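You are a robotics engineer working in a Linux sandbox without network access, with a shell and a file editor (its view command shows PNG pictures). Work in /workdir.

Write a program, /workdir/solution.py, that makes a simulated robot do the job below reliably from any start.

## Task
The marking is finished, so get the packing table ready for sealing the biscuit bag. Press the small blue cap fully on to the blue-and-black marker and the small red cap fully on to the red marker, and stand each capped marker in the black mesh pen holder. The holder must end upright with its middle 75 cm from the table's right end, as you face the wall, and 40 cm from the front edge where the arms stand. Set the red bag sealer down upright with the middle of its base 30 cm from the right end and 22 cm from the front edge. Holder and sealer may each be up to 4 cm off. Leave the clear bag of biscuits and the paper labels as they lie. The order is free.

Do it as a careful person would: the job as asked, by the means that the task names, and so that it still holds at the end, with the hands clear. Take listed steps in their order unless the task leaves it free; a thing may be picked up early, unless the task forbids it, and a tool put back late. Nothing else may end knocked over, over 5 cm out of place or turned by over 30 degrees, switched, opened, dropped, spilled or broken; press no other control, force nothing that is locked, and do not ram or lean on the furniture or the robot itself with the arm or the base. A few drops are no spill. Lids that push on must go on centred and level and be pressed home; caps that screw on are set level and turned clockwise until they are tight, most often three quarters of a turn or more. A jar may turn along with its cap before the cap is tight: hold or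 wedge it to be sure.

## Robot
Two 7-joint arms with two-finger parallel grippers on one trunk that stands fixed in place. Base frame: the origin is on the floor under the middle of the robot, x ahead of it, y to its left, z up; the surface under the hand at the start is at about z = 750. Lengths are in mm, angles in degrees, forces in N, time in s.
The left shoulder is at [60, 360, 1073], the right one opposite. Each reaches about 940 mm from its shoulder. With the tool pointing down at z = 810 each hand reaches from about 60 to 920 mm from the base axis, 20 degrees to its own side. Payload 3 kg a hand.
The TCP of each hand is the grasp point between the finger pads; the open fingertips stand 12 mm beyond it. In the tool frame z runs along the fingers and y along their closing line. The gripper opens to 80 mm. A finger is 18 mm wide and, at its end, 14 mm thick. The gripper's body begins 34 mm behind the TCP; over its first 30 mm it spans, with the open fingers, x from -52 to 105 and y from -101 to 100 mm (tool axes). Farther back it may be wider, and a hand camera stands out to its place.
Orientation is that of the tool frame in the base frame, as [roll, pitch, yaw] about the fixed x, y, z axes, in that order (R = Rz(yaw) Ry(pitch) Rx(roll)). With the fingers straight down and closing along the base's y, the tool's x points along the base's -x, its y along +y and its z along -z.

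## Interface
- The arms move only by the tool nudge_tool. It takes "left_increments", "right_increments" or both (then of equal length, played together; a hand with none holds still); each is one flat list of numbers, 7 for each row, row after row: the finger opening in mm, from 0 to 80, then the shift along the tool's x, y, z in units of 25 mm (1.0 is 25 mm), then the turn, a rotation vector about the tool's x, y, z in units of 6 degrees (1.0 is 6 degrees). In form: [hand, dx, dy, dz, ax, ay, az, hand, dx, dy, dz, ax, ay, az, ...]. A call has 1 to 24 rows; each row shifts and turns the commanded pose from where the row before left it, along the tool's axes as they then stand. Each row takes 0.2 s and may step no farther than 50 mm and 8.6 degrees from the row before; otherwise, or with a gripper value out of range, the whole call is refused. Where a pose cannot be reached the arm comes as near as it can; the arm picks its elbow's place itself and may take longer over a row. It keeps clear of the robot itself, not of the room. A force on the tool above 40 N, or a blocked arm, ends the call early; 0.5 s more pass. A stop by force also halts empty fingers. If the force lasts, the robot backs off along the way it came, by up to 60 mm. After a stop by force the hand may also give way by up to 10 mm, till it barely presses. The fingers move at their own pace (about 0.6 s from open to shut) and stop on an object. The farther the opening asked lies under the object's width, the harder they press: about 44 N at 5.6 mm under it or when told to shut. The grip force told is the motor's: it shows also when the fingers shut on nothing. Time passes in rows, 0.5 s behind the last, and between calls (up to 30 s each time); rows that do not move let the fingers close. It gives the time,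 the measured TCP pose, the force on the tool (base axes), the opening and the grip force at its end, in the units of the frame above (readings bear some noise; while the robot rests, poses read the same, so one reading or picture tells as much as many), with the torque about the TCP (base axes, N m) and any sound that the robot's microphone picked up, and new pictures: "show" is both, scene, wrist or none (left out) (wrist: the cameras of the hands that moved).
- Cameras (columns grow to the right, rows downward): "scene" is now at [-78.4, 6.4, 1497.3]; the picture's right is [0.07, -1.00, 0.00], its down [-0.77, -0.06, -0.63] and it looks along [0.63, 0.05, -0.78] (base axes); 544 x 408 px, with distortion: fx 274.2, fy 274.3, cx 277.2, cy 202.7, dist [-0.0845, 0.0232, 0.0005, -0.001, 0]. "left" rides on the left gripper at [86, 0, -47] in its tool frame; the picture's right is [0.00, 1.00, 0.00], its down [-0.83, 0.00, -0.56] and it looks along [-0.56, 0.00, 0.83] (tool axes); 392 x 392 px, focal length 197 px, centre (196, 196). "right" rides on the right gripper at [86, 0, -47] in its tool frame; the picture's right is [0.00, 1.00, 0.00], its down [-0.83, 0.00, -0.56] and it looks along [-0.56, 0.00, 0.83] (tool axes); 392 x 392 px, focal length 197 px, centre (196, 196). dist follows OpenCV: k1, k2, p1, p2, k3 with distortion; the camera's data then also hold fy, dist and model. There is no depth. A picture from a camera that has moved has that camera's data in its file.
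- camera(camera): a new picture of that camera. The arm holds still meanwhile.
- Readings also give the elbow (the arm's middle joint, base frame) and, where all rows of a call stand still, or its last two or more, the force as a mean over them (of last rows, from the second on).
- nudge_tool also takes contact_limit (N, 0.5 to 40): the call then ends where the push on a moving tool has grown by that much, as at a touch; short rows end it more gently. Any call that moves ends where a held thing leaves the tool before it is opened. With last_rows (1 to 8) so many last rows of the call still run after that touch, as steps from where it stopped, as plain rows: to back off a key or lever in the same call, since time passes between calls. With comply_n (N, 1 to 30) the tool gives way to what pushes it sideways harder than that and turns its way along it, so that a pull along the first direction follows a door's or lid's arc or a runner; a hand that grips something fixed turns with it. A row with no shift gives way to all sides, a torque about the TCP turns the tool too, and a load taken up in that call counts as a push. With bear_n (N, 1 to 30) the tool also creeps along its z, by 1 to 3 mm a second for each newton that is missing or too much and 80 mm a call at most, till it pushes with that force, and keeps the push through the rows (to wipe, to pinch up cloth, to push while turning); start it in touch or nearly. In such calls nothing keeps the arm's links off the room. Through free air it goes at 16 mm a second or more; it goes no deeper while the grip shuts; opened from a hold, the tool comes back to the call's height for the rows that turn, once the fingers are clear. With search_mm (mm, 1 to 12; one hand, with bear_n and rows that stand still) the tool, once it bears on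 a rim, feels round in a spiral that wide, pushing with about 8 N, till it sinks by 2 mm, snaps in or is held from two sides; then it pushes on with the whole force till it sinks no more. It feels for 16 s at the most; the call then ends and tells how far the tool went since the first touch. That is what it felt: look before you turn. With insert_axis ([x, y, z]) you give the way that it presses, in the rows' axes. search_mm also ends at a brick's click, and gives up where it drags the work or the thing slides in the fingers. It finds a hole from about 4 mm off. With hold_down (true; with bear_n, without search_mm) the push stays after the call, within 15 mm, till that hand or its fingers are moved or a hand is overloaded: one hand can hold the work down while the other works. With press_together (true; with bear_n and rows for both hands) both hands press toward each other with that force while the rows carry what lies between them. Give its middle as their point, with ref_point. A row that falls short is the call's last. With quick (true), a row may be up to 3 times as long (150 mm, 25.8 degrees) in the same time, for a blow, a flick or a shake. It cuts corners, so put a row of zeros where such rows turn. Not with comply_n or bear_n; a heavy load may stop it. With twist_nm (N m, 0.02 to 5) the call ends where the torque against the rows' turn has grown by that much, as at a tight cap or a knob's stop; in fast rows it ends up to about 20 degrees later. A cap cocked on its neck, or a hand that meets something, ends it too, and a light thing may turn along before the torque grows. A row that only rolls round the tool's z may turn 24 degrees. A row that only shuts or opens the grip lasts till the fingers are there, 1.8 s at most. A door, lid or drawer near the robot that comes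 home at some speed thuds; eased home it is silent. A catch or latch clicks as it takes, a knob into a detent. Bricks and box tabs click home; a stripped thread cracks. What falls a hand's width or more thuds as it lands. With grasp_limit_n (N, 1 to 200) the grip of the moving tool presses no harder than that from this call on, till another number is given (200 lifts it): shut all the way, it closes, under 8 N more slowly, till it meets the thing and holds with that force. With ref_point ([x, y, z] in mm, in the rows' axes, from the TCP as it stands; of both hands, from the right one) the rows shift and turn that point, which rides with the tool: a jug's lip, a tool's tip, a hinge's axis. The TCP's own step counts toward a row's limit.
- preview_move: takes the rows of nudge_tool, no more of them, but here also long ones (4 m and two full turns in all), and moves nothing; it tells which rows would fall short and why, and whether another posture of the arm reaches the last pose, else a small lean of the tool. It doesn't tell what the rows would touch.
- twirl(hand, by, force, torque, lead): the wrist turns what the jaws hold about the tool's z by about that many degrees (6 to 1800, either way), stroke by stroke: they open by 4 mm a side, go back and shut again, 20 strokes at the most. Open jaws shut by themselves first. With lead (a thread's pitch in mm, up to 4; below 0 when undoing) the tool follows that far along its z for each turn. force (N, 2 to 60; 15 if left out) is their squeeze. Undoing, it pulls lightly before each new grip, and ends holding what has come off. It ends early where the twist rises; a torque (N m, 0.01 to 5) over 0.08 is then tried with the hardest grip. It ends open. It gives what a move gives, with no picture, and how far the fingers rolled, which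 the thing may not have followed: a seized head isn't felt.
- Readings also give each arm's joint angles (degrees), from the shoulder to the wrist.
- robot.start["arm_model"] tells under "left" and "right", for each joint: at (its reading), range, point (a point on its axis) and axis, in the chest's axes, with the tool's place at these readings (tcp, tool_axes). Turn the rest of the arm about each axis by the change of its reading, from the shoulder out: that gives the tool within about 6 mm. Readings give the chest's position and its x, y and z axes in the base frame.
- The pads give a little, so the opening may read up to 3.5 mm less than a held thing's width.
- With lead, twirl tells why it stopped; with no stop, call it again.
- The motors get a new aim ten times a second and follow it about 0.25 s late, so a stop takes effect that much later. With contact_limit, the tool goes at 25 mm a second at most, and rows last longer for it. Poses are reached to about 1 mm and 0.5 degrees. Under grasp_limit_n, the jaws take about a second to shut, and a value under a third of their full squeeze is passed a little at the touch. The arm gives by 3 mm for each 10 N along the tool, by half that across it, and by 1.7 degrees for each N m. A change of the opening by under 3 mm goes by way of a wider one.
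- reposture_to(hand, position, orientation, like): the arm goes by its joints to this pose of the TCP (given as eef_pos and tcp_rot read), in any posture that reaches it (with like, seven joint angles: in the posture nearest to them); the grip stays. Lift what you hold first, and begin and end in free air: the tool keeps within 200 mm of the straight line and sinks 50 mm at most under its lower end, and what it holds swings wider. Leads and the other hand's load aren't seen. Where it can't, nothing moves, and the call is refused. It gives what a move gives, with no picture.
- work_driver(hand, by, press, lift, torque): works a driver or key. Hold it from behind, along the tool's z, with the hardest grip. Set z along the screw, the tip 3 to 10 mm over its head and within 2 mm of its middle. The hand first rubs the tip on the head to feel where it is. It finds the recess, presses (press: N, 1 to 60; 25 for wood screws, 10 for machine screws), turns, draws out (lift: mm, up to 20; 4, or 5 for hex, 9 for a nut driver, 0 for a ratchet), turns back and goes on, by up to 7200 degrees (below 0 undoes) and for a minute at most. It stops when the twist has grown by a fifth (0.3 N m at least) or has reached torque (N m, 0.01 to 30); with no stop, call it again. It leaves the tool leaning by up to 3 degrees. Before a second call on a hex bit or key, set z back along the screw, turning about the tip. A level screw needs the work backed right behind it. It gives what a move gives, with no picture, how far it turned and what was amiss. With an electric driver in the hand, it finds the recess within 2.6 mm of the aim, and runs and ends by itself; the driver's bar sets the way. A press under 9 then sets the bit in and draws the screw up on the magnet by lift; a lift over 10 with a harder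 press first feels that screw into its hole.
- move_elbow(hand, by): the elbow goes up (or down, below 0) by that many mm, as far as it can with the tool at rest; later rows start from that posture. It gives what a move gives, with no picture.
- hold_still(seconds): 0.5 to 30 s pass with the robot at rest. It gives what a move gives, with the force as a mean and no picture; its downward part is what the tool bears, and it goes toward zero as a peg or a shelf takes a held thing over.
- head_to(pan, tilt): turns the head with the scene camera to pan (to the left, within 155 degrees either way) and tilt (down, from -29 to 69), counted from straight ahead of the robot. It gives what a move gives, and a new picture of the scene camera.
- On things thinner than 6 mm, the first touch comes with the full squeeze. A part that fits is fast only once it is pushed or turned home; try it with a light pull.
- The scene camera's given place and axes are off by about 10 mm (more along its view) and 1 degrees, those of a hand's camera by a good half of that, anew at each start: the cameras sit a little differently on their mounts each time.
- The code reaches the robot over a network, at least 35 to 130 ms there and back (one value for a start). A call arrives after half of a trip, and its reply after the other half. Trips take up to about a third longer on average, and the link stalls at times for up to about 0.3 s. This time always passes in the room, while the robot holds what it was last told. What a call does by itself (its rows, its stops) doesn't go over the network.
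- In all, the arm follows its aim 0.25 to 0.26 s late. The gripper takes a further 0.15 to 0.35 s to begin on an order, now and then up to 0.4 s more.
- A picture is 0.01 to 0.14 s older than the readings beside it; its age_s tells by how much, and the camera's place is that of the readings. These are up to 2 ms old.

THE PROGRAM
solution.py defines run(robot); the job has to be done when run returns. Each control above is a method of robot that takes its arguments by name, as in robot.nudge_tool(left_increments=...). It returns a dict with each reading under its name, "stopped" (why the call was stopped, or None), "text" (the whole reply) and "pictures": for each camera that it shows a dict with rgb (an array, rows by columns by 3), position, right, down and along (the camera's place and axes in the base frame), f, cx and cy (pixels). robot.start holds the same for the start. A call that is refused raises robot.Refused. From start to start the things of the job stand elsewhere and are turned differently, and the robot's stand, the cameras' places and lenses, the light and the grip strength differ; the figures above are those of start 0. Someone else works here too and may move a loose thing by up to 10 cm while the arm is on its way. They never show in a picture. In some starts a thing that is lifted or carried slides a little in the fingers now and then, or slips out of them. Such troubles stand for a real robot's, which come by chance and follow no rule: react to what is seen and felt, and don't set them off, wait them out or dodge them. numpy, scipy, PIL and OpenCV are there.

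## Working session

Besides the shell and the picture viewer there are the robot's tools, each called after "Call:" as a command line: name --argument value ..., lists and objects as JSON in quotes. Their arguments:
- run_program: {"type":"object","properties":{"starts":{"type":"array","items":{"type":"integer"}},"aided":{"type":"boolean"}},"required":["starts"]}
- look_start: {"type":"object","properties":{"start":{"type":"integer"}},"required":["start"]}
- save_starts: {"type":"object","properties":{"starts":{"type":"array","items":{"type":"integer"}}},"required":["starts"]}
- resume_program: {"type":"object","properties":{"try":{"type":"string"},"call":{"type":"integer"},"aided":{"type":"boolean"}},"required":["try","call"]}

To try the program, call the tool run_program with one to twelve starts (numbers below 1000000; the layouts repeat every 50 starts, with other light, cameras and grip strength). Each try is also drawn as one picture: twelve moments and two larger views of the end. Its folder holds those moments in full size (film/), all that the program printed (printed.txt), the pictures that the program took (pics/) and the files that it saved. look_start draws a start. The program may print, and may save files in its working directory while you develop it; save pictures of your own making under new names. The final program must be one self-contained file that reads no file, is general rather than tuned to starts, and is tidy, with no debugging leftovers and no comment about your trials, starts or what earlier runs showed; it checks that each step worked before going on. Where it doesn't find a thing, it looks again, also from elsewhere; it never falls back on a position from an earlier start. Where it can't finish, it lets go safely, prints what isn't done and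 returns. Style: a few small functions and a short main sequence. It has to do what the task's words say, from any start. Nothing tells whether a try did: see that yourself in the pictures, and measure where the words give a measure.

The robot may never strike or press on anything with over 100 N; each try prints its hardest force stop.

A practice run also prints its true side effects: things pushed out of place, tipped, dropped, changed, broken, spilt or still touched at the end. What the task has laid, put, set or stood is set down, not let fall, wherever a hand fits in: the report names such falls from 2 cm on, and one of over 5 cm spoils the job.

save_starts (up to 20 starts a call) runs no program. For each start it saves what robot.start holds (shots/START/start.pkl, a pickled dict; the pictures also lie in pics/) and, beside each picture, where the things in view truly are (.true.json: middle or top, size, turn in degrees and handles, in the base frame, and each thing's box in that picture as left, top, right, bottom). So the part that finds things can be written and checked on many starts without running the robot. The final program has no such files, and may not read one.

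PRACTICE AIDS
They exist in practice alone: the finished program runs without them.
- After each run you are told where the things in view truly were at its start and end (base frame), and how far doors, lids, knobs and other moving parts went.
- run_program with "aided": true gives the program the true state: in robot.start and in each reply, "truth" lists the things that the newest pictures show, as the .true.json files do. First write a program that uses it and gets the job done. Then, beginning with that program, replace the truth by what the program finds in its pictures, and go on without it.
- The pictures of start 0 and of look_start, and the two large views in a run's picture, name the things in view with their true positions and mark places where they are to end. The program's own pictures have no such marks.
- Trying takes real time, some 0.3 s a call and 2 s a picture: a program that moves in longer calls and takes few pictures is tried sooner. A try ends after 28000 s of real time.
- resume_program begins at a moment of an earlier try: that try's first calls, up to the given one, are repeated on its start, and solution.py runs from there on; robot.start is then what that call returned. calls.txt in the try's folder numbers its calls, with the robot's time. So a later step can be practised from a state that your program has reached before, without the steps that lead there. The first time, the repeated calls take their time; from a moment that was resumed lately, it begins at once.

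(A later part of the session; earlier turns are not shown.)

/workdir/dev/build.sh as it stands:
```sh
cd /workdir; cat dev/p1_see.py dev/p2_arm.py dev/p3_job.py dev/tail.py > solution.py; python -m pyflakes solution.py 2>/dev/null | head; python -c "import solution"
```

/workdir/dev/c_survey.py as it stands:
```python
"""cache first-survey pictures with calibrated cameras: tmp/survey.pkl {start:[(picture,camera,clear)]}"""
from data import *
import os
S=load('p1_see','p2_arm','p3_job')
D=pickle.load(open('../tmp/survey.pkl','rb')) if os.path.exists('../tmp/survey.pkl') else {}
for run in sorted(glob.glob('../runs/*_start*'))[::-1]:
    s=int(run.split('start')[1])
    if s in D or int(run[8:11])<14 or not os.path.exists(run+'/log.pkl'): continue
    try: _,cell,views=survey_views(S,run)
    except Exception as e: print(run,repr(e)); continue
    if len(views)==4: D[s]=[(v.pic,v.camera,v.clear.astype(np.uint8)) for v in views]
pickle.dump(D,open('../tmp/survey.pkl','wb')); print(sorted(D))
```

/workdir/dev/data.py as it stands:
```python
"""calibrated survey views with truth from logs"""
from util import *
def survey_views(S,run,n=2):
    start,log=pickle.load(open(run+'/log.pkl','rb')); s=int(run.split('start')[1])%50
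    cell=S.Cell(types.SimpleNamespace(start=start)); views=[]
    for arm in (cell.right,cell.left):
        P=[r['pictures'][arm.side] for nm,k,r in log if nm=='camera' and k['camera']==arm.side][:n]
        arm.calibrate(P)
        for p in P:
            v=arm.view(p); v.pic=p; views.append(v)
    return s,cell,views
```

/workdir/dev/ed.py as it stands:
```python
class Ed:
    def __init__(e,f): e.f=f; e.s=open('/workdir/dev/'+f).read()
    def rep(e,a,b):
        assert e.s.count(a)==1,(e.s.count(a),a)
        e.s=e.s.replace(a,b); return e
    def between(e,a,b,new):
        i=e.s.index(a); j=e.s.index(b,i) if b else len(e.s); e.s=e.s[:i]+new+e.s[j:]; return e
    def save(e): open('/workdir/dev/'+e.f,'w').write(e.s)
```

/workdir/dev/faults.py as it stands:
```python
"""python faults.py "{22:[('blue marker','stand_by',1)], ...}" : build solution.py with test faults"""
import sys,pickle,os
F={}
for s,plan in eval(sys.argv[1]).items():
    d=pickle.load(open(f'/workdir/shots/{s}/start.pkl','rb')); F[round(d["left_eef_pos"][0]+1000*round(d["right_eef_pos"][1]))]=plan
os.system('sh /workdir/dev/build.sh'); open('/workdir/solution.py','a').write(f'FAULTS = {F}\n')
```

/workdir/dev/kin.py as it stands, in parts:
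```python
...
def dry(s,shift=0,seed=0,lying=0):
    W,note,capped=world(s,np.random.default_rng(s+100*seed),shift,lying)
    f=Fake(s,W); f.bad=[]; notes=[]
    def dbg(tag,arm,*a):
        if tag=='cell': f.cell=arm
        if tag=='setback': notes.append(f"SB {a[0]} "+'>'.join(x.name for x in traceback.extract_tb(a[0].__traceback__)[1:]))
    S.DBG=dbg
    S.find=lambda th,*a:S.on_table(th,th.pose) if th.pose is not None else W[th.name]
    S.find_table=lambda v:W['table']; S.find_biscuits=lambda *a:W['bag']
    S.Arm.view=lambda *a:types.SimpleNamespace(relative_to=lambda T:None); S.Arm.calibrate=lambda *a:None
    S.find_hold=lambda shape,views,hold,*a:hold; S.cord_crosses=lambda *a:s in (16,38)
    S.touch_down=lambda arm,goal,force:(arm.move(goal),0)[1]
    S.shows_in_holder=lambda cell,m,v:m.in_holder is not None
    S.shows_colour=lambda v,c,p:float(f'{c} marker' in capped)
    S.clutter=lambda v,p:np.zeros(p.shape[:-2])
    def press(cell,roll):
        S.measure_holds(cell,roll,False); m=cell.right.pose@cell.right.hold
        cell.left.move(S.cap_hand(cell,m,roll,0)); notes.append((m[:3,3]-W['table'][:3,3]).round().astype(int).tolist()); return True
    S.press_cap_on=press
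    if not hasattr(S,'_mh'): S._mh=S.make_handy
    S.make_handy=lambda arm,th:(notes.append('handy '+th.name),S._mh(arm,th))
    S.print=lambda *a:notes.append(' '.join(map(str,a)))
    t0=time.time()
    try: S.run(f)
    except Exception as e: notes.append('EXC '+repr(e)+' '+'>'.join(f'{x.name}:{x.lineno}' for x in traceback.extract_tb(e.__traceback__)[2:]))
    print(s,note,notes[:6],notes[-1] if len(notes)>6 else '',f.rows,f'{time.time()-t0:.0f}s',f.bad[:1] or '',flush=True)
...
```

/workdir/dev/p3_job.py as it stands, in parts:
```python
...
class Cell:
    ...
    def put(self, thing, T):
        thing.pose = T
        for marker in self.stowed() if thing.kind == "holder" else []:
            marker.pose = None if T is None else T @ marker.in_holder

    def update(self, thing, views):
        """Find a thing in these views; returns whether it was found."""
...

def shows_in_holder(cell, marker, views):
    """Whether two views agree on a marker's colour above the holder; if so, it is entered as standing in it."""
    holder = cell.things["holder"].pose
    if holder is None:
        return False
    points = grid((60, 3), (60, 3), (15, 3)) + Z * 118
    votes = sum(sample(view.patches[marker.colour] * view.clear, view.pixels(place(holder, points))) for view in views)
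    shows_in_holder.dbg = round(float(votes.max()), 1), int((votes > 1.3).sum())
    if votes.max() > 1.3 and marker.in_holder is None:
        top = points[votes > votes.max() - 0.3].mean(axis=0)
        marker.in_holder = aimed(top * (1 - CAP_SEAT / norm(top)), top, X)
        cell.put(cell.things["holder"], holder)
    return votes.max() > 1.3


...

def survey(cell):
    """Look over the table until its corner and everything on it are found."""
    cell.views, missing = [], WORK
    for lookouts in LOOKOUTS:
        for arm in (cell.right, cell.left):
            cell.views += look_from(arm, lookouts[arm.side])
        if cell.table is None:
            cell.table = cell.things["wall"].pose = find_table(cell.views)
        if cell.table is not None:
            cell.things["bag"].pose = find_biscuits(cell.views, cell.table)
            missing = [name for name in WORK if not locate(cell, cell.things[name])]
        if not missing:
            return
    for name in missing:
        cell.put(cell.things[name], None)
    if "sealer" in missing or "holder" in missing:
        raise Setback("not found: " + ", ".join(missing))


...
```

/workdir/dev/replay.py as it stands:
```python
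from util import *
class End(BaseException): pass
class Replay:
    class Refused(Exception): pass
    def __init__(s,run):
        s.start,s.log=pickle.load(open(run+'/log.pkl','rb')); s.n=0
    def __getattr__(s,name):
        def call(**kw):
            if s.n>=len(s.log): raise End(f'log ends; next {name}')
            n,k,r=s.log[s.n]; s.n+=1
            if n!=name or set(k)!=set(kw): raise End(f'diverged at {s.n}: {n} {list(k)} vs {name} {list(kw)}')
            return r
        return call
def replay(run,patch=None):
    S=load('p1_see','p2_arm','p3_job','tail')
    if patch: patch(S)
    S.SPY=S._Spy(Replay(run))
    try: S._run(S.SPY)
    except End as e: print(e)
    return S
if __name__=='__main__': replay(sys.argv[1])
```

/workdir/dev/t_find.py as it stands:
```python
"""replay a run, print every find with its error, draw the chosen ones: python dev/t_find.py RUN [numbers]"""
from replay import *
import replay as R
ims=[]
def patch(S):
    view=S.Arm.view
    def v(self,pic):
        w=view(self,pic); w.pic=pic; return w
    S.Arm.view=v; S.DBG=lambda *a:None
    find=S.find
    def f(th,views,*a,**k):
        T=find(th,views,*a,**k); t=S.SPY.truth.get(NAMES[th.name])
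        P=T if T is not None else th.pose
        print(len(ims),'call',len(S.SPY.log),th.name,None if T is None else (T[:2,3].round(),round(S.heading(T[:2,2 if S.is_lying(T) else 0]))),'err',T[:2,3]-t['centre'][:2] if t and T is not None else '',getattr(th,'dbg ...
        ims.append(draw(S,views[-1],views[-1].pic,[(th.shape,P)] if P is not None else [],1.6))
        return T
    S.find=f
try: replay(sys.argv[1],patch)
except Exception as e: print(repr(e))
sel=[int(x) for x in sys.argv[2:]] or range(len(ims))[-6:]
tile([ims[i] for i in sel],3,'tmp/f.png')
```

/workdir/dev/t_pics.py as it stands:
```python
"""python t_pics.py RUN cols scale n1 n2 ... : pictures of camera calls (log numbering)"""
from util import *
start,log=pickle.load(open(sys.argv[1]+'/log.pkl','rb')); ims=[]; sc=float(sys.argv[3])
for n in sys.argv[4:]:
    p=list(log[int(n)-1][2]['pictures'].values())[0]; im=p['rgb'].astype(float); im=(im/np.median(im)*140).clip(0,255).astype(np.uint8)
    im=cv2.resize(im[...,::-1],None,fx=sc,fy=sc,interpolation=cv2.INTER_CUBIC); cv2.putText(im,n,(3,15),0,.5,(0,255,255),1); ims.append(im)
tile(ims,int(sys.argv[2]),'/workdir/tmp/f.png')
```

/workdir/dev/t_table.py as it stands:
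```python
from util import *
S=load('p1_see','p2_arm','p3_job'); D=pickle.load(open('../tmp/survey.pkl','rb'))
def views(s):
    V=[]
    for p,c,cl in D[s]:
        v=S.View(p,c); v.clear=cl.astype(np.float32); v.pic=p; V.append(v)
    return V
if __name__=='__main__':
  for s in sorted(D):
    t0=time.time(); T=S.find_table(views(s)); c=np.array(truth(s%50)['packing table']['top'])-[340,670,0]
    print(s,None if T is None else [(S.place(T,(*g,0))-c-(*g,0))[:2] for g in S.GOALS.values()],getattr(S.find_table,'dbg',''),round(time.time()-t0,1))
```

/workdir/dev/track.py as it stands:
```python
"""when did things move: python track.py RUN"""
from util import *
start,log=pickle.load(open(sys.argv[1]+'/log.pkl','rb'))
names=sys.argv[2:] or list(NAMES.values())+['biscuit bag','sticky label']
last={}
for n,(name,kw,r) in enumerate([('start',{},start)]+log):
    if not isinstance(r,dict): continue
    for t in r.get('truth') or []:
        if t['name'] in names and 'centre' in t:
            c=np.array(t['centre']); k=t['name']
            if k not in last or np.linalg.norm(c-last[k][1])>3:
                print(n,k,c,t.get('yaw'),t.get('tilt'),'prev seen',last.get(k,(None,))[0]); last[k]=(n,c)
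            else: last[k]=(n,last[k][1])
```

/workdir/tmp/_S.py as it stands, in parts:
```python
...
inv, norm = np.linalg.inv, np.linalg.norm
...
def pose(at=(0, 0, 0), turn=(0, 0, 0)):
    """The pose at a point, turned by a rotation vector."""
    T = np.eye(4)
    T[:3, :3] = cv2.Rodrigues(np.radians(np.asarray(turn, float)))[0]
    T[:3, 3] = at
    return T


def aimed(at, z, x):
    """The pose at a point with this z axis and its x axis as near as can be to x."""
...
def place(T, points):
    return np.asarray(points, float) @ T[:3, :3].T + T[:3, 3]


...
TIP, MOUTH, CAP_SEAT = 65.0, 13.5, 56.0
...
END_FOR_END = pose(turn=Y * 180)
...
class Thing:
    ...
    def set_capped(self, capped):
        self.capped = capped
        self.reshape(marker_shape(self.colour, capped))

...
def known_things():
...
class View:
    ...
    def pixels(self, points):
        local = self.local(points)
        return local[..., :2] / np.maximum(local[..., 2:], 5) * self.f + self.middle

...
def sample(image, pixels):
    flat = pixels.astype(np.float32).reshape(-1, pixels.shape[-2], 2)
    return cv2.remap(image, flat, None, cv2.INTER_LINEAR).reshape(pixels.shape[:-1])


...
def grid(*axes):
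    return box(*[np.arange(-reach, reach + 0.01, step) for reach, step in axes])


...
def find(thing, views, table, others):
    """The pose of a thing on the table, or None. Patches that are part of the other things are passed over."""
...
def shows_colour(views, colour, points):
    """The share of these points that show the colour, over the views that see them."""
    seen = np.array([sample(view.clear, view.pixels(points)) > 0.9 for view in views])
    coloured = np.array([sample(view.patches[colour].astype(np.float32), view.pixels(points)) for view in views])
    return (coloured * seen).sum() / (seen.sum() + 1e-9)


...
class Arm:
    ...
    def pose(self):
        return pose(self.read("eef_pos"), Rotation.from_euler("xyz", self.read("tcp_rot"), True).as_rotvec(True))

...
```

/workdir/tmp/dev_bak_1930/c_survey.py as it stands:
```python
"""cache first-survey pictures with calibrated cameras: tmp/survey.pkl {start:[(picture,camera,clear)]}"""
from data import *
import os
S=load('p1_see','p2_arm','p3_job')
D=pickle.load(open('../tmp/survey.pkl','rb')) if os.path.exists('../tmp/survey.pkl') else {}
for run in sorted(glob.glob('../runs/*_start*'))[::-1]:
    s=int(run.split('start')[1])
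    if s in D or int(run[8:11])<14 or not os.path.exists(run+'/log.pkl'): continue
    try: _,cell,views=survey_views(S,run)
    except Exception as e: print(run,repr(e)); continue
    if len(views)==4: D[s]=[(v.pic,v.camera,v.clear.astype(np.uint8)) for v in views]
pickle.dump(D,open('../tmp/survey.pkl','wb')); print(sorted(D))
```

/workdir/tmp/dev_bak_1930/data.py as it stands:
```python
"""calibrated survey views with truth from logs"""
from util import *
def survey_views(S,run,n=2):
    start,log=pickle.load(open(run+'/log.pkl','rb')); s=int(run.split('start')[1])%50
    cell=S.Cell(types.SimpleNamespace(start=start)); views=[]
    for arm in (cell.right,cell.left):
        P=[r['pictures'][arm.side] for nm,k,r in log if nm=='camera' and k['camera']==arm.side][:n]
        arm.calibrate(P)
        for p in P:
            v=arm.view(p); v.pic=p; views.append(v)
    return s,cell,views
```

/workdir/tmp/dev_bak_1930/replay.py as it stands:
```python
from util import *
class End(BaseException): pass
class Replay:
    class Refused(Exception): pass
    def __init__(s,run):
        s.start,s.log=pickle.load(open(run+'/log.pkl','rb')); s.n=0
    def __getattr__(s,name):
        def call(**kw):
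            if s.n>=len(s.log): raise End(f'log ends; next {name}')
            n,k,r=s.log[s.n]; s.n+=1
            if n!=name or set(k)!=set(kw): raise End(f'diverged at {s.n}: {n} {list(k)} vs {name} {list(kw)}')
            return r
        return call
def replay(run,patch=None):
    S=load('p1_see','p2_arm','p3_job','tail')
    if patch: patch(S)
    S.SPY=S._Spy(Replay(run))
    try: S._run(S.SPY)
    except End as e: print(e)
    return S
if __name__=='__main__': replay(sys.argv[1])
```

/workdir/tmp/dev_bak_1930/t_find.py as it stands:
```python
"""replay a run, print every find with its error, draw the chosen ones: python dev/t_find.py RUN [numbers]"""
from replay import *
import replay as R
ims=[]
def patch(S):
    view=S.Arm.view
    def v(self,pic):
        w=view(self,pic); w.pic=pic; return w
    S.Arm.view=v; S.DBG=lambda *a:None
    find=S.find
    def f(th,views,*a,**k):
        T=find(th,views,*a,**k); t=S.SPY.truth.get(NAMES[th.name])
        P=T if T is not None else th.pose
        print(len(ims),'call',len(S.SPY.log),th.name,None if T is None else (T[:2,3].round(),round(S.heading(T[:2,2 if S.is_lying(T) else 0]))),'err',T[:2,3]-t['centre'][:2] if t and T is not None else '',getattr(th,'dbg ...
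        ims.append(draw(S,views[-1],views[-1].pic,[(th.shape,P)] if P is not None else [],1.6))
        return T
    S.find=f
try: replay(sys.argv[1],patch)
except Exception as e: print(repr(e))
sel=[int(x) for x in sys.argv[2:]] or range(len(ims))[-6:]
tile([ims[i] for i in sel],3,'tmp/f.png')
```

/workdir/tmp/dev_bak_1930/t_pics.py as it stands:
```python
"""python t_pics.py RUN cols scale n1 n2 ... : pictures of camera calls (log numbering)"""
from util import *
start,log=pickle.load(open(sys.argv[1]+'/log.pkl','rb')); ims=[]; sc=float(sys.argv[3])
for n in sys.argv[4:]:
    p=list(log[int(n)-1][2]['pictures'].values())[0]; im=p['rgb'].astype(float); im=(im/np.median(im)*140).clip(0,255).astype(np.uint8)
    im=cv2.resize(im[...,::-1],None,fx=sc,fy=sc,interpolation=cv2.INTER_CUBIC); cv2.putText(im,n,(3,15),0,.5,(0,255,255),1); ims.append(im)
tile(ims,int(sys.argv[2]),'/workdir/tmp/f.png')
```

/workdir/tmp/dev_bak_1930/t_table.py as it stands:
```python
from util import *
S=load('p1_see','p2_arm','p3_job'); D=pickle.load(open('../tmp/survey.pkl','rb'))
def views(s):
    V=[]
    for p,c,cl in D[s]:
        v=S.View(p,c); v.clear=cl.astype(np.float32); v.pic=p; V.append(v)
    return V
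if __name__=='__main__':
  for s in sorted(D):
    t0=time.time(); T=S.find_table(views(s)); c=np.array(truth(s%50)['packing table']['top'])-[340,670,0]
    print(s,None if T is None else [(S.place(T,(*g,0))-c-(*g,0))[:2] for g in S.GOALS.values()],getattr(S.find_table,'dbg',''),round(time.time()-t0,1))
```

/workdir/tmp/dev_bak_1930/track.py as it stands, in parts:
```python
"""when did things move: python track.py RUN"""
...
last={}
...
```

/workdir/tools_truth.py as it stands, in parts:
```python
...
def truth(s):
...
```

```bash
cd /workdir/dev; export OMP_NUM_THREADS=1 OPENBLAS_NUM_THREADS=1; python track.py ../runs/021_start24 'blue marker cap' 'blue marker pen' | tail -12; python t_find.py ../runs/021_start24 2>&1 | grep -E "blue marker|diverged" 
```

```text
79 blue marker cap [502. 333. 776.] 2.0 90 prev seen 78
81 blue marker pen [711. 145. 933.] -139.0 169 prev seen 80
81 blue marker cap [708. 156. 878.] 116.0 169 prev seen 80
85 blue marker pen [709. 148. 931.] -138.0 169 prev seen 84
85 blue marker cap [706. 159. 876.] 116.0 169 prev seen 84
86 blue marker pen [710. 147. 838.] -138.0 169 prev seen 85
86 blue marker cap [708. 157. 783.] 116.0 169 prev seen 85
87 blue marker pen [710. 147. 834.] -138.0 169 prev seen 86
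87 blue marker cap [708. 157. 779.] 116.0 169 prev seen 86
88 blue marker pen [709. 147. 823.] -139.0 169 prev seen 87
88 blue marker cap [707. 157. 768.] 116.0 169 prev seen 87
89 blue marker pen [708. 142. 822.] -137.0 165 prev seen 88
2 call 8 blue marker (array([356., 179.]), 180) err [ 1.3 -0.7] (np.float64(0.99), np.int64(115), 1)
8 call 25 blue marker (array([353., 179.]), 180) err [-2.3 -0.7] (np.float64(1.0), np.int64(137), 1)
12 call 71 blue marker (array([505., 281.]), -87) err [2.4 3.7] (np.float64(1.0), np.int64(149), 2)
15 call 74 blue marker (array([504., 282.]), -88) err [0.7 4.7] (np.float64(1.0), np.int64(158), 1)
diverged at 92: nudge_tool ['left_increments'] vs camera ['camera']
```

```bash
cd /workdir/dev; export OMP_NUM_THREADS=1 OPENBLAS_NUM_THREADS=1; cat > tmp_e.py <<'E'
from ed import Ed
e=Ed('p3_job.py')
e.between('def shows_in_holder(','def survey(','''def shows_in_holder(cell, marker, views, needed=2):
    """Whether so many views agree on a marker's colour above the holder; if so, it is entered as standing in it."""
    holder = cell.things["holder"]
    if holder.pose is None:
        return False
    points = grid((60, 3), (60, 3), (15, 3)) + Z * 118
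    votes = sum(sample(view.patches[marker.colour] * view.clear, view.pixels(place(holder.pose, points)))
                for view in views)
    if votes.max() < needed - 0.7:
        return False
    if marker.in_holder is None:
        top = points[votes > votes.max() - 0.3].mean(axis=0)
        marker.in_holder = aimed(top * (1 - CAP_SEAT / norm(top)), top, X)
    cell.put(holder, holder.pose)
    return True


def locate_marker(cell, marker):
    """Look for a marker in the holder and on the table, and see whether its cap is on."""
    def coloured(start, end):
        return shows_colour(cell.views, marker.colour, place(marker.pose, np.outer(range(start, end, 2), Z)))

    if marker.capped and shows_in_holder(cell, marker, cell.views):
        return True
    if marker.in_holder is not None:
        marker.pose = None
    if not cell.update(marker, cell.views):
        return marker.capped and shows_in_holder(cell, marker, cell.views, needed=1)
    if marker.capped and coloured(22, 39) > coloured(-38, -21):
        marker.pose = marker.pose @ pose(Z * 4.5) @ END_FOR_END
    marker.in_holder = None
    marker.set_capped(coloured(47, 66) > 0.4)
    return True


def locate(cell, thing):
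    """Look for a thing in the latest views of the table; returns whether it is accounted for."""
    if thing.kind == "marker":
        return locate_marker(cell, thing)
    if thing.kind == "cap" and cell.things[f"{thing.colour} marker"].capped:
        thing.pose = None
        return True
    return cell.update(thing, cell.views)


''').rep('''    for name in missing:
        cell.put(cell.things[name], None)
''','''    for name in missing:
        cell.things[name].in_holder = None
        cell.put(cell.things[name], None)
''').save()
Ed('kin.py').rep('lambda cell,m,v:','lambda cell,m,v,needed=2:').save()
E
python tmp_e.py; sed -n '/^def survey/,/^def look_from/p' p3_job.py; python kin.py 0 2; python kin.py 1 3 100 1 1; python faults.py "{}"
```

```text
def survey(cell):
    """Look over the table until its corner and everything on it are found."""
    cell.views, missing = [], WORK
    for lookouts in LOOKOUTS:
        for arm in (cell.right, cell.left):
            cell.views += look_from(arm, lookouts[arm.side])
        if cell.table is None:
            cell.table = cell.things["wall"].pose = find_table(cell.views)
        if cell.table is not None:
            cell.things["bag"].pose = find_biscuits(cell.views, cell.table)
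            missing = [name for name in WORK if not locate(cell, cell.things[name])]
        if not missing:
            return
    for name in missing:
        cell.things[name].in_holder = None
        cell.put(cell.things[name], None)
    if "sealer" in missing or "holder" in missing:
        raise Setback("not found: " + ", ".join(missing))


def look_from(arm, lookouts):
0  [[240, 810, 85], [210, 420, 85], 'The table is ready.']  589 5s 
1  [[210, 810, 85], [210, 420, 85], 'The table is ready.']  610 5s 
1 red marker [203. 343.] -28 {np.str_('red marker')} [[210, 810, 85], 'handy red marker', 'The table is ready.']  577 11s 
2 red marker [215. 362.] 167 {np.str_('red marker')} [[240, 810, 85], 'The table is ready.']  527 26s 
```

Call:
run_program --starts '[27,28,29,30,31,32]' --aided true

```text
start 27: the program ran to its end; ended at 269 s after 188 calls; force stops 0; side effects: none; picture: runs/022_start27/film.png
truly, at the start (base frame, mm): mesh pen holder middle [611.0, 333.0, 796.0], turned -154.0 degrees; packing table top [640.0, 100.0, 750.0], turned -90.0 degrees; blue marker pen middle [355.0, 180.0, 755.0], turned -90.0 degrees; red marker pen middle [485.0, -150.0, 755.0], turned -90.0 degrees; bag sealer middle [670.0, -178.0, 789.0], turned -60.0 degrees; sealer arm middle [635.0, -117.0, 920.0], turned to 0.1 degrees (shut 0.0, open 70.0); blue marker cap middle [550.0, 200.0, 763.0], turned -90.0 degrees; sticky label middle [519.0, 287.0, 752.0], turned -59.0 degrees; backing paper middle [519.0, 287.0, 750.0], turned -59.0 degrees; red marker cap middle [520.0, -100.0, 763.0], turned -90.0 degrees; pillow biscuit middle [490.0, 66.0, 767.0], turned 23.0 degrees; chocolate tart middle [504.0, 68.0, 756.0], turned -72.0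 degrees; chocolate tart middle [510.0, 18.0, 766.0], turned -33.0 degrees; pillow biscuit middle [477.0, 65.0, 755.0], turned 16.0 degrees; pillow biscuit middle [459.0, 71.0, 755.0], turned -69.0 degrees; pillow biscuit middle [494.0, -6.0, 755.0], turned -102.0 degrees
truly, at the end (base frame, mm): mesh pen holder middle [699.0, 179.0, 796.0], turned -154.0 degrees; packing table top [640.0, 100.0, 750.0], turned -90.0 degrees; blue marker pen middle [687.0, 142.0, 818.0], turned 178.0 degrees; red marker pen middle [712.0, 216.0, 818.0], turned -13.0 degrees; bag sealer middle [522.0, -276.0, 789.0], turned -60.0 degrees; sealer arm middle [488.0, -216.0, 919.0], turned to 1.0 degrees (shut 0.0, open 70.0); red marker cap middle [716.0, 230.0, 872.0], turned -67.0 degrees; blue marker cap middle [681.0, 129.0, 872.0], turned -85.0 degrees; sticky label middle [519.0, 287.0, 752.0], turned -59.0 degrees; sealer timer dial middle [586.0, -387.0, 780.0], turned to 77.1 degrees (shut 0.0, open 270.0); pillow biscuit middle [490.0, 66.0, 767.0], turned 23.0 degrees; pillow biscuit middle [459.0, 71.0, 755.0], turned -69.0 degrees; chocolate tart middle [504.0, 68.0, 756.0], turned -72.0 degrees; pillow biscuit middle [477.0, 65.0, 755.0], turned 16.0 degrees; pillow biscuit middle [484.0, 44.0, 765.0], turned 32.0 degrees; pillow biscuit middle [482.0, 50.0, 755.0], turned 27.0 degrees
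truly, parts that move: sealer arm turns from 0 (shut) to 70 (open) degrees: 0.1 at the start, -0 to 1 on the way, 1 at the end; sealer timer dial turns from 0 (shut) to 270 (open) degrees: 77.1 at the start, 77.1 to 77.1 on the way, 77.1 at the end; sealer switch pin slides from 0 (shut) to 5 (open) mm: -0 at the start, -0 to -0 on the way, -0 at the end
39 SLID ('left', 'blue cap') [-0.7  0.   5.1] -> [ 0.3  0.  12. ] w 9.2 z 790 down [0. 0. 1.] 1
47 hold blue cap d [0.1 6.6] -0.0 0.97 58 err [0.1 0.5 0.4]
62 hold blue marker d [-0.4  0.5] 1.1 0.97 190 err [-0.4  0.5  0.9]
110 hold red marker d [-0.9 -0.1] -0.0 0.98 181 err [-0.7 -0.3  0.6]
The table is ready.
calls 140 pics 30 cpu 24

start 28: the program ran to its end; ended at 250 s after 178 calls; force stops 0; side effects: none; picture: runs/022_start28/film.png
truly, at the start (base frame, mm): mesh pen holder middle [728.0, 167.0, 796.0], turned 18.0 degrees; packing table top [740.0, 50.0, 750.0], turned -90.0 degrees; blue marker pen middle [455.0, 130.0, 755.0], turned -90.0 degrees; red marker pen middle [585.0, -200.0, 755.0], turned -90.0 degrees; bag sealer middle [743.0, -405.0, 789.0], turned -96.0 degrees; sealer arm middle [750.0, -335.0, 919.0], turned to 0.1 degrees (shut 0.0, open 70.0); red marker cap middle [620.0, -150.0, 763.0], turned -90.0 degrees; pillow biscuit middle [594.0, -56.0, 755.0], turned -102.0 degrees; chocolate tart middle [610.0, -32.0, 766.0], turned -33.0 degrees; pillow biscuit middle [599.0, -36.0, 755.0], turned -68.0 degrees; sticky label middle [620.0, 237.0, 752.0], turned -59.0 degrees; pillow biscuit middle [584.0, -6.0, 765.0], turned 32.0 degrees; pillow biscuit middle [584.0, -17.0, 755.0], turned -3.0 degrees; blue marker cap middle [650.0, 150.0, 763.0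], turned -90.0 degrees; pillow biscuit middle [604.0, -10.0, 755.0], turned 20.0 degrees; pillow biscuit middle [634.0, -20.0, 755.0], turned -60.0 degrees
truly, at the end (base frame, mm): mesh pen holder middle [801.0, 129.0, 796.0], turned 18.0 degrees; packing table top [740.0, 50.0, 750.0], turned -90.0 degrees; blue marker pen middle [767.0, 146.0, 818.0], turned -180.0 degrees; red marker pen middle [783.0, 95.0, 818.0], turned -32.0 degrees; bag sealer middle [622.0, -330.0, 789.0], turned -96.0 degrees; sealer arm middle [629.0, -261.0, 919.0], turned to 0.7 degrees (shut 0.0, open 70.0); sticky label middle [620.0, 237.0, 752.0], turned -59.0 degrees; blue marker cap middle [753.0, 153.0, 872.0], turned -66.0 degrees; sealer timer dial middle [608.0, -457.0, 780.0], turned to 77.1 degrees (shut 0.0, open 270.0); pillow biscuit middle [594.0, -56.0, 755.0], turned -102.0 degrees; chocolate tart middle [610.0, -32.0, 766.0], turned -33.0 degrees; red marker cap middle [777.0, 81.0, 872.0], turned -80.0 degrees; pillow biscuit middle [559.0, 20.0, 755.0], turned -69.0 degrees; pillow biscuit middle [590.0, 16.0, 767.0], turned 23.0 degrees; pillow biscuit middle [634.0, -20.0, 755.0], turned -60.0 degrees
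truly, parts that move: sealer arm turns from 0 (shut) to 70 (open) degrees: 0.1 at the start, -0 to 0.7 on the way, 0.7 at the end; sealer timer dial turns from 0 (shut) to 270 (open) degrees: 77.1 at the start, 77.1 to 77.1 on the way, 77.1 at the end; sealer switch pin slides from 0 (shut) to 5 (open) mm: -0 at the start, -0 to -0 on the way, -0 at the end
60 hold blue marker d [-1.8 -1. ] -0.7 0.96 169 err [-2.4 -0.5 -1.2]
106 hold red marker d [-1.9 -0.1] -0.2 0.97 163 err [-2.5  0.1 -0.2]
The table is ready.
calls 134 pics 30 cpu 26

start 29: the program ran to its end; ended at 275 s after 194 calls; force stops 0; side effects: none; picture: runs/022_start29/film.png
truly, at the start (base frame, mm): mesh pen holder middle [704.0, 276.0, 796.0], turned 8.0 degrees; packing table top [740.0, 50.0, 750.0], turned -90.0 degrees; blue marker pen middle [455.0, 130.0, 755.0], turned -90.0 degrees; red marker pen middle [585.0, -200.0, 755.0], turned -90.0 degrees; bag sealer middle [735.0, -214.0, 789.0], turned -108.0 degrees; sealer arm middle [756.0, -147.0, 919.0], turned to 0.1 degrees (shut 0.0, open 70.0); red marker cap middle [620.0, -150.0, 763.0], turned -90.0 degrees; sealer timer dial middle [696.0, -336.0, 780.0], turned to 77.1 degrees (shut 0.0, open 270.0); chocolate tart middle [610.0, -32.0, 766.0], turned -33.0 degrees; pillow biscuit middle [594.0, -56.0, 755.0], turned -102.0 degrees; pillow biscuit middle [599.0, -36.0, 755.0], turned -68.0 degrees; pillow biscuit middle [634.0, -20.0, 755.0], turned -60.0 degrees; pillow biscuit middle [584.0, -6.0, 765.0], turned 32.0 degrees; biscuit bag middle [657.0, 1.0, 755.0]; pillow biscuit middle [622.0, -5.0, 755.0], turned -2.0 degrees; pillow biscuit middle [604.0, -10.0, 755.0], turned 20.0 degrees
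truly, at the end (base frame, mm): mesh pen holder middle [798.0, 132.0, 796.0], turned 9.0 degrees; packing table top [740.0, 50.0, 750.0], turned -90.0 degrees; blue marker pen middle [767.0, 154.0, 818.0], turned 174.0 degrees; red marker pen middle [775.0, 101.0, 818.0], turned -12.0 degrees; bag sealer middle [617.0, -325.0, 789.0], turned -108.0 degrees; sealer arm middle [638.0, -259.0, 919.0], turned to 0.8 degrees (shut 0.0, open 70.0); sticky label middle [620.0, 237.0, 752.0], turned -59.0 degrees; blue marker cap middle [754.0, 164.0, 871.0], turned -79.0 degrees; sealer timer dial middle [578.0, -447.0, 780.0], turned to 77.1 degrees (shut 0.0, open 270.0); red marker cap middle [766.0, 88.0, 872.0], turned -57.0 degrees; pillow biscuit middle [594.0, -56.0, 755.0], turned -102.0 degrees; chocolate tart middle [610.0, -32.0, 766.0], turned -33.0 degrees; pillow biscuit middle [634.0, -20.0, 755.0], turned -60.0 degrees; pillow biscuit middle [584.0, -6.0, 765.0], turned 32.0 degrees; pillow biscuit middle [559.0, 20.0, 755.0], turned -69.0 degrees; pillow biscuit middle [590.0, 16.0, 767.0], turned 23.0 degrees
truly, parts that move: sealer arm turns from 0 (shut) to 70 (open) degrees: 0.1 at the start, -0 to 0.8 on the way, 0.8 at the end; sealer timer dial turns from 0 (shut) to 270 (open) degrees: 77.1 at the start, 77.1 to 77.1 on the way, 77.1 at the end; sealer switch pin slides from 0 (shut) to 5 (open) mm: -0 at the start, -0 to -0 on the way, -0 at the end
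67 hold blue marker d [-1.  -0.1] 0.2 0.99 149 err [-0.1  0.4  0.7]
117 hold red marker d [-0.4 -0.5] 0.4 0.93 138 err [-0.6  0.8  0.4]
The table is ready.
calls 147 pics 30 cpu 29

start 30: the program ran to its end; ended at 263 s after 185 calls; force stops 0; side effects: none; picture: runs/022_start30/film.png
truly, at the start (base frame, mm): mesh pen holder middle [658.0, 365.0, 796.0], turned -55.0 degrees; packing table top [690.0, 100.0, 750.0], turned -90.0 degrees; blue marker pen middle [405.0, 180.0, 755.0], turned -90.0 degrees; red marker pen middle [535.0, -150.0, 755.0], turned -90.0 degrees; bag sealer middle [672.0, -227.0, 789.0], turned -100.0 degrees; sealer arm middle [684.0, -158.0, 919.0], turned to 0.1 degrees (shut 0.0, open 70.0); red marker cap middle [570.0, -100.0, 763.0], turned -90.0 degrees; chocolate tart middle [560.0, 18.0, 766.0], turned -33.0 degrees; sticky label middle [569.0, 287.0, 752.0], turned -59.0 degrees; pillow biscuit middle [544.0, -6.0, 755.0], turned -102.0 degrees; pillow biscuit middle [549.0, 14.0, 755.0], turned -68.0 degrees; pillow biscuit middle [584.0, 30.0, 755.0], turned -60.0 degrees; blue marker cap middle [600.0, 200.0, 763.0], turned -90.0 degrees; pillow biscuit middle [534.0, 44.0, 765.0], turned 32.0 degrees; biscuit bag middle [607.0, 51.0, 755.0]; pillow biscuit middle [572.0, 45.0, 755.0], turned -2.0 degrees
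truly, at the end (base frame, mm): mesh pen holder middle [749.0, 184.0, 796.0], turned -55.0 degrees; packing table top [690.0, 100.0, 750.0], turned -90.0 degrees; blue marker pen middle [757.0, 224.0, 818.0], turned 178.0 degrees; red marker pen middle [712.0, 191.0, 818.0], turned -38.0 degrees; bag sealer middle [571.0, -266.0, 789.0], turned -100.0 degrees; sealer arm middle [583.0, -197.0, 920.0], turned to 0.0 degrees (shut 0.0, open 70.0); red marker cap middle [696.0, 194.0, 871.0], turned -91.0 degrees; sticky label middle [569.0, 287.0, 752.0], turned -59.0 degrees; blue marker cap middle [757.0, 237.0, 873.0], turned -76.0 degrees; sealer timer dial middle [547.0, -392.0, 780.0], turned to 77.1 degrees (shut 0.0, open 270.0); pillow biscuit middle [540.0, 66.0, 767.0], turned 23.0 degrees; pillow biscuit middle [509.0, 71.0, 755.0], turned -69.0 degrees; pillow biscuit middle [527.0, 65.0, 755.0], turned 16.0 degrees; chocolate tart middle [554.0, 68.0, 756.0], turned -72.0 degrees; pillow biscuit middle [534.0, 44.0, 765.0], turned 32.0 degrees; pillow biscuit middle [532.0, 50.0, 755.0], turned 27.0 degrees
truly, parts that move: sealer arm turns from 0 (shut) to 70 (open) degrees: 0.1 at the start, -0 to 0.1 on the way, 0 at the end; sealer timer dial turns from 0 (shut) to 270 (open) degrees: 77.1 at the start, 77.1 to 77.1 on the way, 77.1 at the end; sealer switch pin slides from 0 (shut) to 5 (open) mm: -0 at the start, -0 to -0 on the way, -0 at the end
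63 hold blue marker d [ 1.6 -0.3] -0.2 0.92 165 err [ 1.8 -0.3  1.1]
113 hold red marker d [ 1.5 -0.4] 0.0 0.94 159 err [1.4 0.1 0.8]
The table is ready.
calls 142 pics 30 cpu 33

start 31: the program ran to its end; ended at 269 s after 190 calls; force stops 0; side effects: none; picture: runs/022_start31/film.png
truly, at the start (base frame, mm): mesh pen holder middle [761.0, 224.0, 796.0], turned 54.0 degrees; packing table top [740.0, 50.0, 750.0], turned -90.0 degrees; blue marker pen middle [455.0, 130.0, 755.0], turned -90.0 degrees; red marker pen middle [585.0, -200.0, 755.0], turned -90.0 degrees; bag sealer middle [764.0, -437.0, 789.0], turned -102.0 degrees; sealer arm middle [779.0, -368.0, 919.0], turned to 0.1 degrees (shut 0.0, open 70.0); sticky label middle [619.0, 237.0, 752.0], turned -59.0 degrees; blue marker cap middle [650.0, 150.0, 763.0], turned -90.0 degrees; red marker cap middle [620.0, -150.0, 763.0], turned -90.0 degrees; pillow biscuit middle [590.0, 16.0, 767.0], turned 23.0 degrees; pillow biscuit middle [559.0, 21.0, 755.0], turned -69.0 degrees; chocolate tart middle [604.0, 18.0, 756.0], turned -72.0 degrees; pillow biscuit middle [577.0, 15.0, 755.0], turned 16.0 degrees; pillow biscuit middle [584.0, -6.0, 765.0], turned 32.0 degrees; pillow biscuit middle [582.0, 0.0, 755.0], turned 27.0 degrees; pillow biscuit middle [637.0, 4.0, 755.0], turned -52.0 degrees
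truly, at the end (base frame, mm): mesh pen holder middle [799.0, 130.0, 796.0], turned 54.0 degrees; packing table top [740.0, 50.0, 750.0], turned -90.0 degrees; blue marker pen middle [761.0, 124.0, 818.0], turned 163.0 degrees; red marker pen middle [792.0, 168.0, 818.0], turned -21.0 degrees; bag sealer middle [620.0, -322.0, 789.0], turned -103.0 degrees; sealer arm middle [635.0, -253.0, 920.0], turned to 0.1 degrees (shut 0.0, open 70.0); sticky label middle [619.0, 237.0, 752.0], turned -59.0 degrees; blue marker cap middle [746.0, 121.0, 872.0], turned -89.0 degrees; sealer timer dial middle [592.0, -447.0, 780.0], turned to 77.1 degrees (shut 0.0, open 270.0); red marker cap middle [791.0, 183.0, 872.0], turned -70.0 degrees; pillow biscuit middle [594.0, -56.0, 755.0], turned -102.0 degrees; chocolate tart middle [610.0, -32.0, 766.0], turned -33.0 degrees; pillow biscuit middle [559.0, 21.0, 755.0], turned -69.0 degrees; pillow biscuit middle [590.0, 16.0, 767.0], turned 23.0 degrees; pillow biscuit middle [634.0, -20.0, 755.0], turned -60.0 degrees
truly, parts that move: sealer arm turns from 0 (shut) to 70 (open) degrees: 0.1 at the start, -0 to 1.1 on the way, 0.1 at the end; sealer timer dial turns from 0 (shut) to 270 (open) degrees: 77.1 at the start, 77.1 to 77.1 on the way, 77.1 at the end; sealer switch pin slides from 0 (shut) to 5 (open) mm: -0 at the start, -0 to -0 on the way, -0 at the end
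61 hold blue marker d [-0.6 -1.2] -0.3 0.91 158 err [-1.1 -0.4  0.4]
106 hold red marker d [-1.3 -1.3] -0.4 0.96 172 err [-1.   0.6  0.3]
113 SETBACK the red marker is not seen in the holder do>do>stand_marker
The table is ready.
calls 146 pics 34 cpu 20

start 32: the program ran to its end; ended at 263 s after 189 calls; force stops 0; side effects: none; picture: runs/022_start32/film.png
truly, at the start (base frame, mm): mesh pen holder middle [649.0, 287.0, 796.0], turned -151.0 degrees; packing table top [640.0, 50.0, 750.0], turned -90.0 degrees; blue marker pen middle [355.0, 130.0, 755.0], turned -90.0 degrees; red marker pen middle [485.0, -200.0, 755.0], turned -90.0 degrees; bag sealer middle [630.0, -314.0, 789.0], turned 174.0 degrees; sealer arm middle [700.0, -321.0, 919.0], turned to 0.1 degrees (shut 0.0, open 70.0); blue marker cap middle [550.0, 150.0, 763.0], turned -90.0 degrees; sticky label middle [520.0, 237.0, 752.0], turned -59.0 degrees; backing paper middle [520.0, 237.0, 750.0], turned -59.0 degrees; red marker cap middle [520.0, -150.0, 763.0], turned -90.0 degrees; sealer timer dial middle [503.0, -302.0, 780.0], turned to 77.1 degrees (shut 0.0, open 270.0); chocolate tart middle [510.0, -32.0, 766.0], turned -33.0 degrees; pillow biscuit middle [494.0, -56.0, 755.0], turned -102.0 degrees; pillow biscuit middle [484.0, -6.0, 765.0], turned 32.0 degrees; pillow biscuit middle [534.0, -20.0, 755.0], turned -60.0 degrees; pillow biscuit middle [484.0, -17.0, 755.0], turned -3.0 degrees
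truly, at the end (base frame, mm): mesh pen holder middle [698.0, 129.0, 796.0], turned -150.0 degrees; packing table top [640.0, 50.0, 750.0], turned -90.0 degrees; blue marker pen middle [708.0, 167.0, 818.0], turned 144.0 degrees; red marker pen middle [687.0, 91.0, 818.0], turned -32.0 degrees; bag sealer middle [520.0, -323.0, 789.0], turned 174.0 degrees; sealer arm middle [590.0, -330.0, 920.0], turned to 0.0 degrees (shut 0.0, open 70.0); blue marker cap middle [712.0, 180.0, 872.0], turned -82.0 degrees; sticky label middle [520.0, 237.0, 752.0], turned -59.0 degrees; red marker cap middle [684.0, 77.0, 872.0], turned -68.0 degrees; sealer timer dial middle [393.0, -310.0, 780.0], turned to 77.1 degrees (shut 0.0, open 270.0); pillow biscuit middle [490.0, 16.0, 767.0], turned 23.0 degrees; pillow biscuit middle [459.0, 21.0, 755.0], turned -69.0 degrees; chocolate tart middle [504.0, 18.0, 756.0], turned -72.0 degrees; pillow biscuit middle [477.0, 15.0, 755.0], turned 16.0 degrees; pillow biscuit middle [484.0, -6.0, 765.0], turned 32.0 degrees; chocolate tart middle [510.0, -32.0, 766.0], turned -33.0 degrees
truly, parts that move: sealer arm turns from 0 (shut) to 70 (open) degrees: 0.1 at the start, -0 to 0.6 on the way, 0 at the end; sealer timer dial turns from 0 (shut) to 270 (open) degrees: 77.1 at the start, 77.1 to 77.1 on the way, 77.1 at the end; sealer switch pin slides from 0 (shut) to 5 (open) mm: -0 at the start, -0 to -0 on the way, -0 at the end
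66 hold blue marker d [-2.1 -0.7] -0.3 0.96 173 err [-1.4  0.5 -0.4]
115 hold red marker d [-0.9 -0.7] -0.0 0.94 169 err [-1.3  0.4 -0.2]
131 SLID ('right', 'sealer') [ 40.3   0.5 216.3] -> [ 28.   -0.6 218.8] w 36.9 z 1029 down [-0. -0.  1.] 3
The table is ready.
calls 143 pics 30 cpu 26
```

```bash
cd /workdir/dev; export OMP_NUM_THREADS=1 OPENBLAS_NUM_THREADS=1; python t_pics.py ../runs/022_start31 2 1.5 112 113; cat > tmp_a.py <<'E'
from replay import *
def patch(S):
    old=S.shows_in_holder
    def f(cell,marker,views,needed=2):
        points = S.grid((60, 3), (60, 3), (15, 3)) + S.Z * 118
        V=[S.sample(view.patches[marker.colour] * view.clear, view.pixels(S.place(cell.things['holder'].pose, points))) for view in views]
        if len(views)==2: print(marker.name,[int((v>.9).sum()) for v in V],sum(V).max(),(sum(V)>1.3).sum())
        return old(cell,marker,views,needed)
    S.shows_in_holder=f; S.DBG=lambda *a:None
for r in sys.argv[1:]: replay(r,patch)
E
python tmp_a.py ../runs/022_start31 ../runs/022_start30 ../runs/022_start29
```

```text
blue marker [134, 256] 2.0 55
red marker [0, 261] 1.0 0
The table is ready.
blue marker [328, 236] 2.0 65
red marker [187, 235] 2.0 66
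The table is ready.
blue marker [25, 225] 2.0 21
red marker [190, 277] 2.0 92
The table is ready.
```

View /workdir/tmp/f.png

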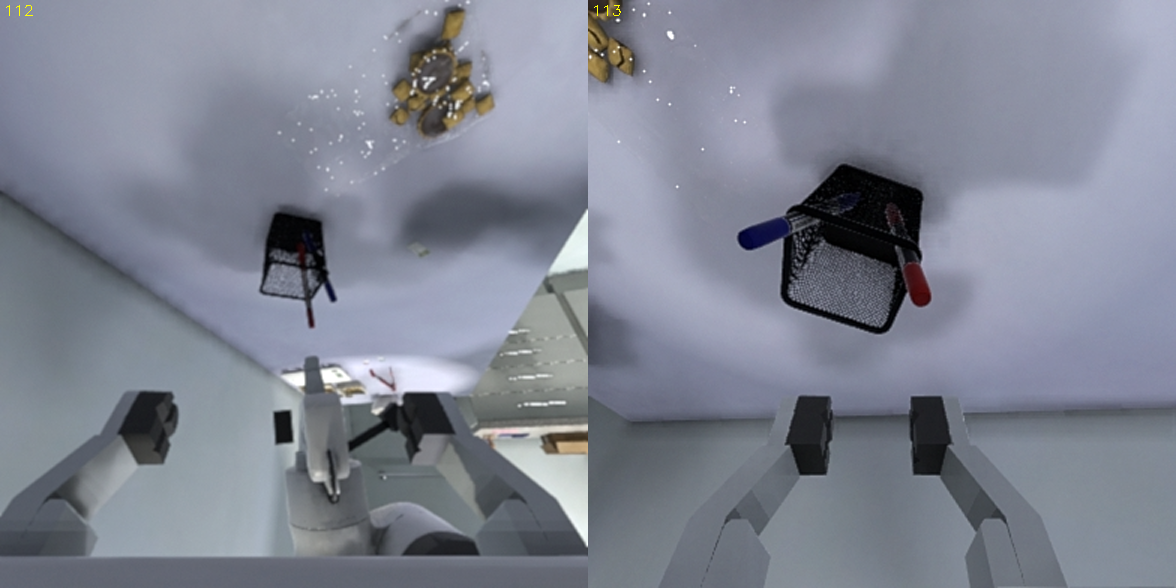

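```bash
cd /workdir/dev; export OMP_NUM_THREADS=1 OPENBLAS_NUM_THREADS=1; python c_survey.py >/dev/null; cat > t_cap.py <<'E'
from t_table import *
for s in sorted(D):
    V=views(s); c=np.array(truth(s%50)['packing table']['top'])-[340,670,0]; out=[]
    for col,at in (('red',(220,470,13.5)),('blue',(250,770,13.5))):
        n=[]
        for v in V:
            u,w=v.pixels(c+at).round().astype(int)
            if 3<u<389 and 3<w<389 and v.clear[w,u]: n.append(int(v.patches[col][max(0,w-12):w+12,max(0,u-12):u+12].sum()))
        out.append(n)
    th=S.known_things(); T=S.pose(c); res=[]; done=[]
    for name in S.WORK:
        t=th[name]; t.pose=S.find(t,V,T,done)
        if t.pose is not None: done.append(t)
        res.append(f"{t.dbg[0]:.2f}/{t.dbg[1]}"+('' if t.pose is not None else '!!'))
    print(s,*out,*res,flush=True)
E
python t_cap.py
```

```text
0 [20, 14, 20, 34] [13, 19] 0.88/195 1.00/142 1.00/143 0.59/130 1.00/24 0.88/51
1 [24, 16, 47] [16, 31] 0.83/196 1.00/140 1.00/148 0.61/119 0.89/32 0.65/26
2 [10, 29, 37] [8, 10, 18] 0.84/209 1.00/140 1.00/137 0.75/117 0.79/31 0.73/30
3 [21, 16, 40] [14, 29] 0.88/212 1.00/140 1.00/150 0.74/149 1.00/25 1.00/48
4 [23, 18, 18, 19] [45, 0, 7] 0.80/183 1.00/140 0.99/145 0.74/139 0.84/31 0.92/49
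5 [8, 13, 33, 48] [18, 23] 0.70/133 0.96/122 0.97/133 0.67/134 1.00/24 0.78/45
6 [19, 18, 34] [9, 14] 0.88/199 1.00/140 0.98/118 0.71/148 1.00/24 0.95/39
7 [12, 12, 35] [10, 20] 0.90/199 1.00/140 1.00/150 0.67/133 0.90/26 0.79/34
8 [26, 14, 28] [29, 11, 23] 0.86/179 1.00/140 1.00/153 0.68/108 1.00/42 1.00/36
9 [23, 16, 37] [23, 13, 28] 0.79/225 0.88/136 0.99/151 0.63/120 0.87/33 0.82/40
10 [18, 18, 39] [13, 17] 0.92/224 1.00/140 0.99/126 0.66/138 1.00/24 1.00/40
11 [9, 12, 28] [7, 16] 0.67/134 0.99/139 0.99/149 0.66/129 0.79/27 0.80/35
12 [22, 14, 27] [11, 22] 0.89/202 0.91/148 0.99/142 0.67/121 0.74/26 0.84/37
13 [21, 14, 37] [25, 15, 33] 0.90/191 1.00/140 0.99/142 0.71/122 0.85/34 0.77/36
14 [20, 16, 27] [7, 19] 0.86/213 1.00/140 0.81/126 0.64/126 0.88/30 0.71/30
16 [15, 13, 36] [10, 25] 0.91/147 1.00/140 0.95/144 0.67/132 0.76/26 0.78/36
18 [46, 36, 35, 42] [13, 15] 0.80/230 1.00/140 0.98/108 0.79/179 1.00/24 0.80/47
19 [40, 29, 26, 31] [8, 13] 0.78/213 1.00/140 1.00/146 0.52/110 1.00/24 0.88/49
20 [20, 17, 30] [13, 24] 0.89/211 1.00/140 1.00/151 0.67/127 1.00/30 0.85/40
21 [29, 27, 38] [13, 21] 0.82/185 0.99/129 0.89/109 0.60/127 1.00/24 0.73/37
22 [12, 13, 43] [13, 27] 0.74/148 1.00/140 0.99/150 0.48/92!! 0.80/24 0.67/36
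23 [28, 21, 33] [10, 26] 0.85/213 1.00/151 0.99/150 0.61/117 1.00/33 0.95/41
24 [15, 17, 33, 42] [15, 18] 0.89/217 1.00/140 0.99/115 0.64/138 1.00/24 0.96/55
25 [26, 21, 46] [14, 23] 0.92/208 1.00/140 0.92/110 0.69/147 1.00/24 0.76/31
26 [14, 33] [14, 24] 0.87/206 1.00/140 1.00/144 0.75/120 0.76/25 0.68/30
27 [24, 24, 35, 42] [17, 18] 0.85/236 1.00/140 0.99/108 0.69/146 1.00/24 1.00/61
28 [8, 33] [16, 11, 24] 0.82/192 1.00/168 0.99/137 0.67/107 1.00/37 1.00/37
29 [12, 13, 24, 32] [20, 7, 13] 0.77/170 1.00/140 0.99/141 0.82/123 0.90/36 0.77/37
30 [25, 18, 19, 24] [7, 6] 0.76/189 0.98/127 0.99/138 0.53/123 1.00/24 0.57/32
31 [8, 11, 31] [18, 11, 23] 0.83/173 1.00/159 0.98/144 0.69/109 0.75/30 0.84/38
32 [22, 23, 31] [8, 8] 0.74/215 1.00/140 0.98/121 0.76/160 1.00/24 0.82/33
38 [12, 15, 32] [30, 6, 11] 0.89/203 1.00/140 0.98/127 0.76/160 0.82/33 0.72/29
```

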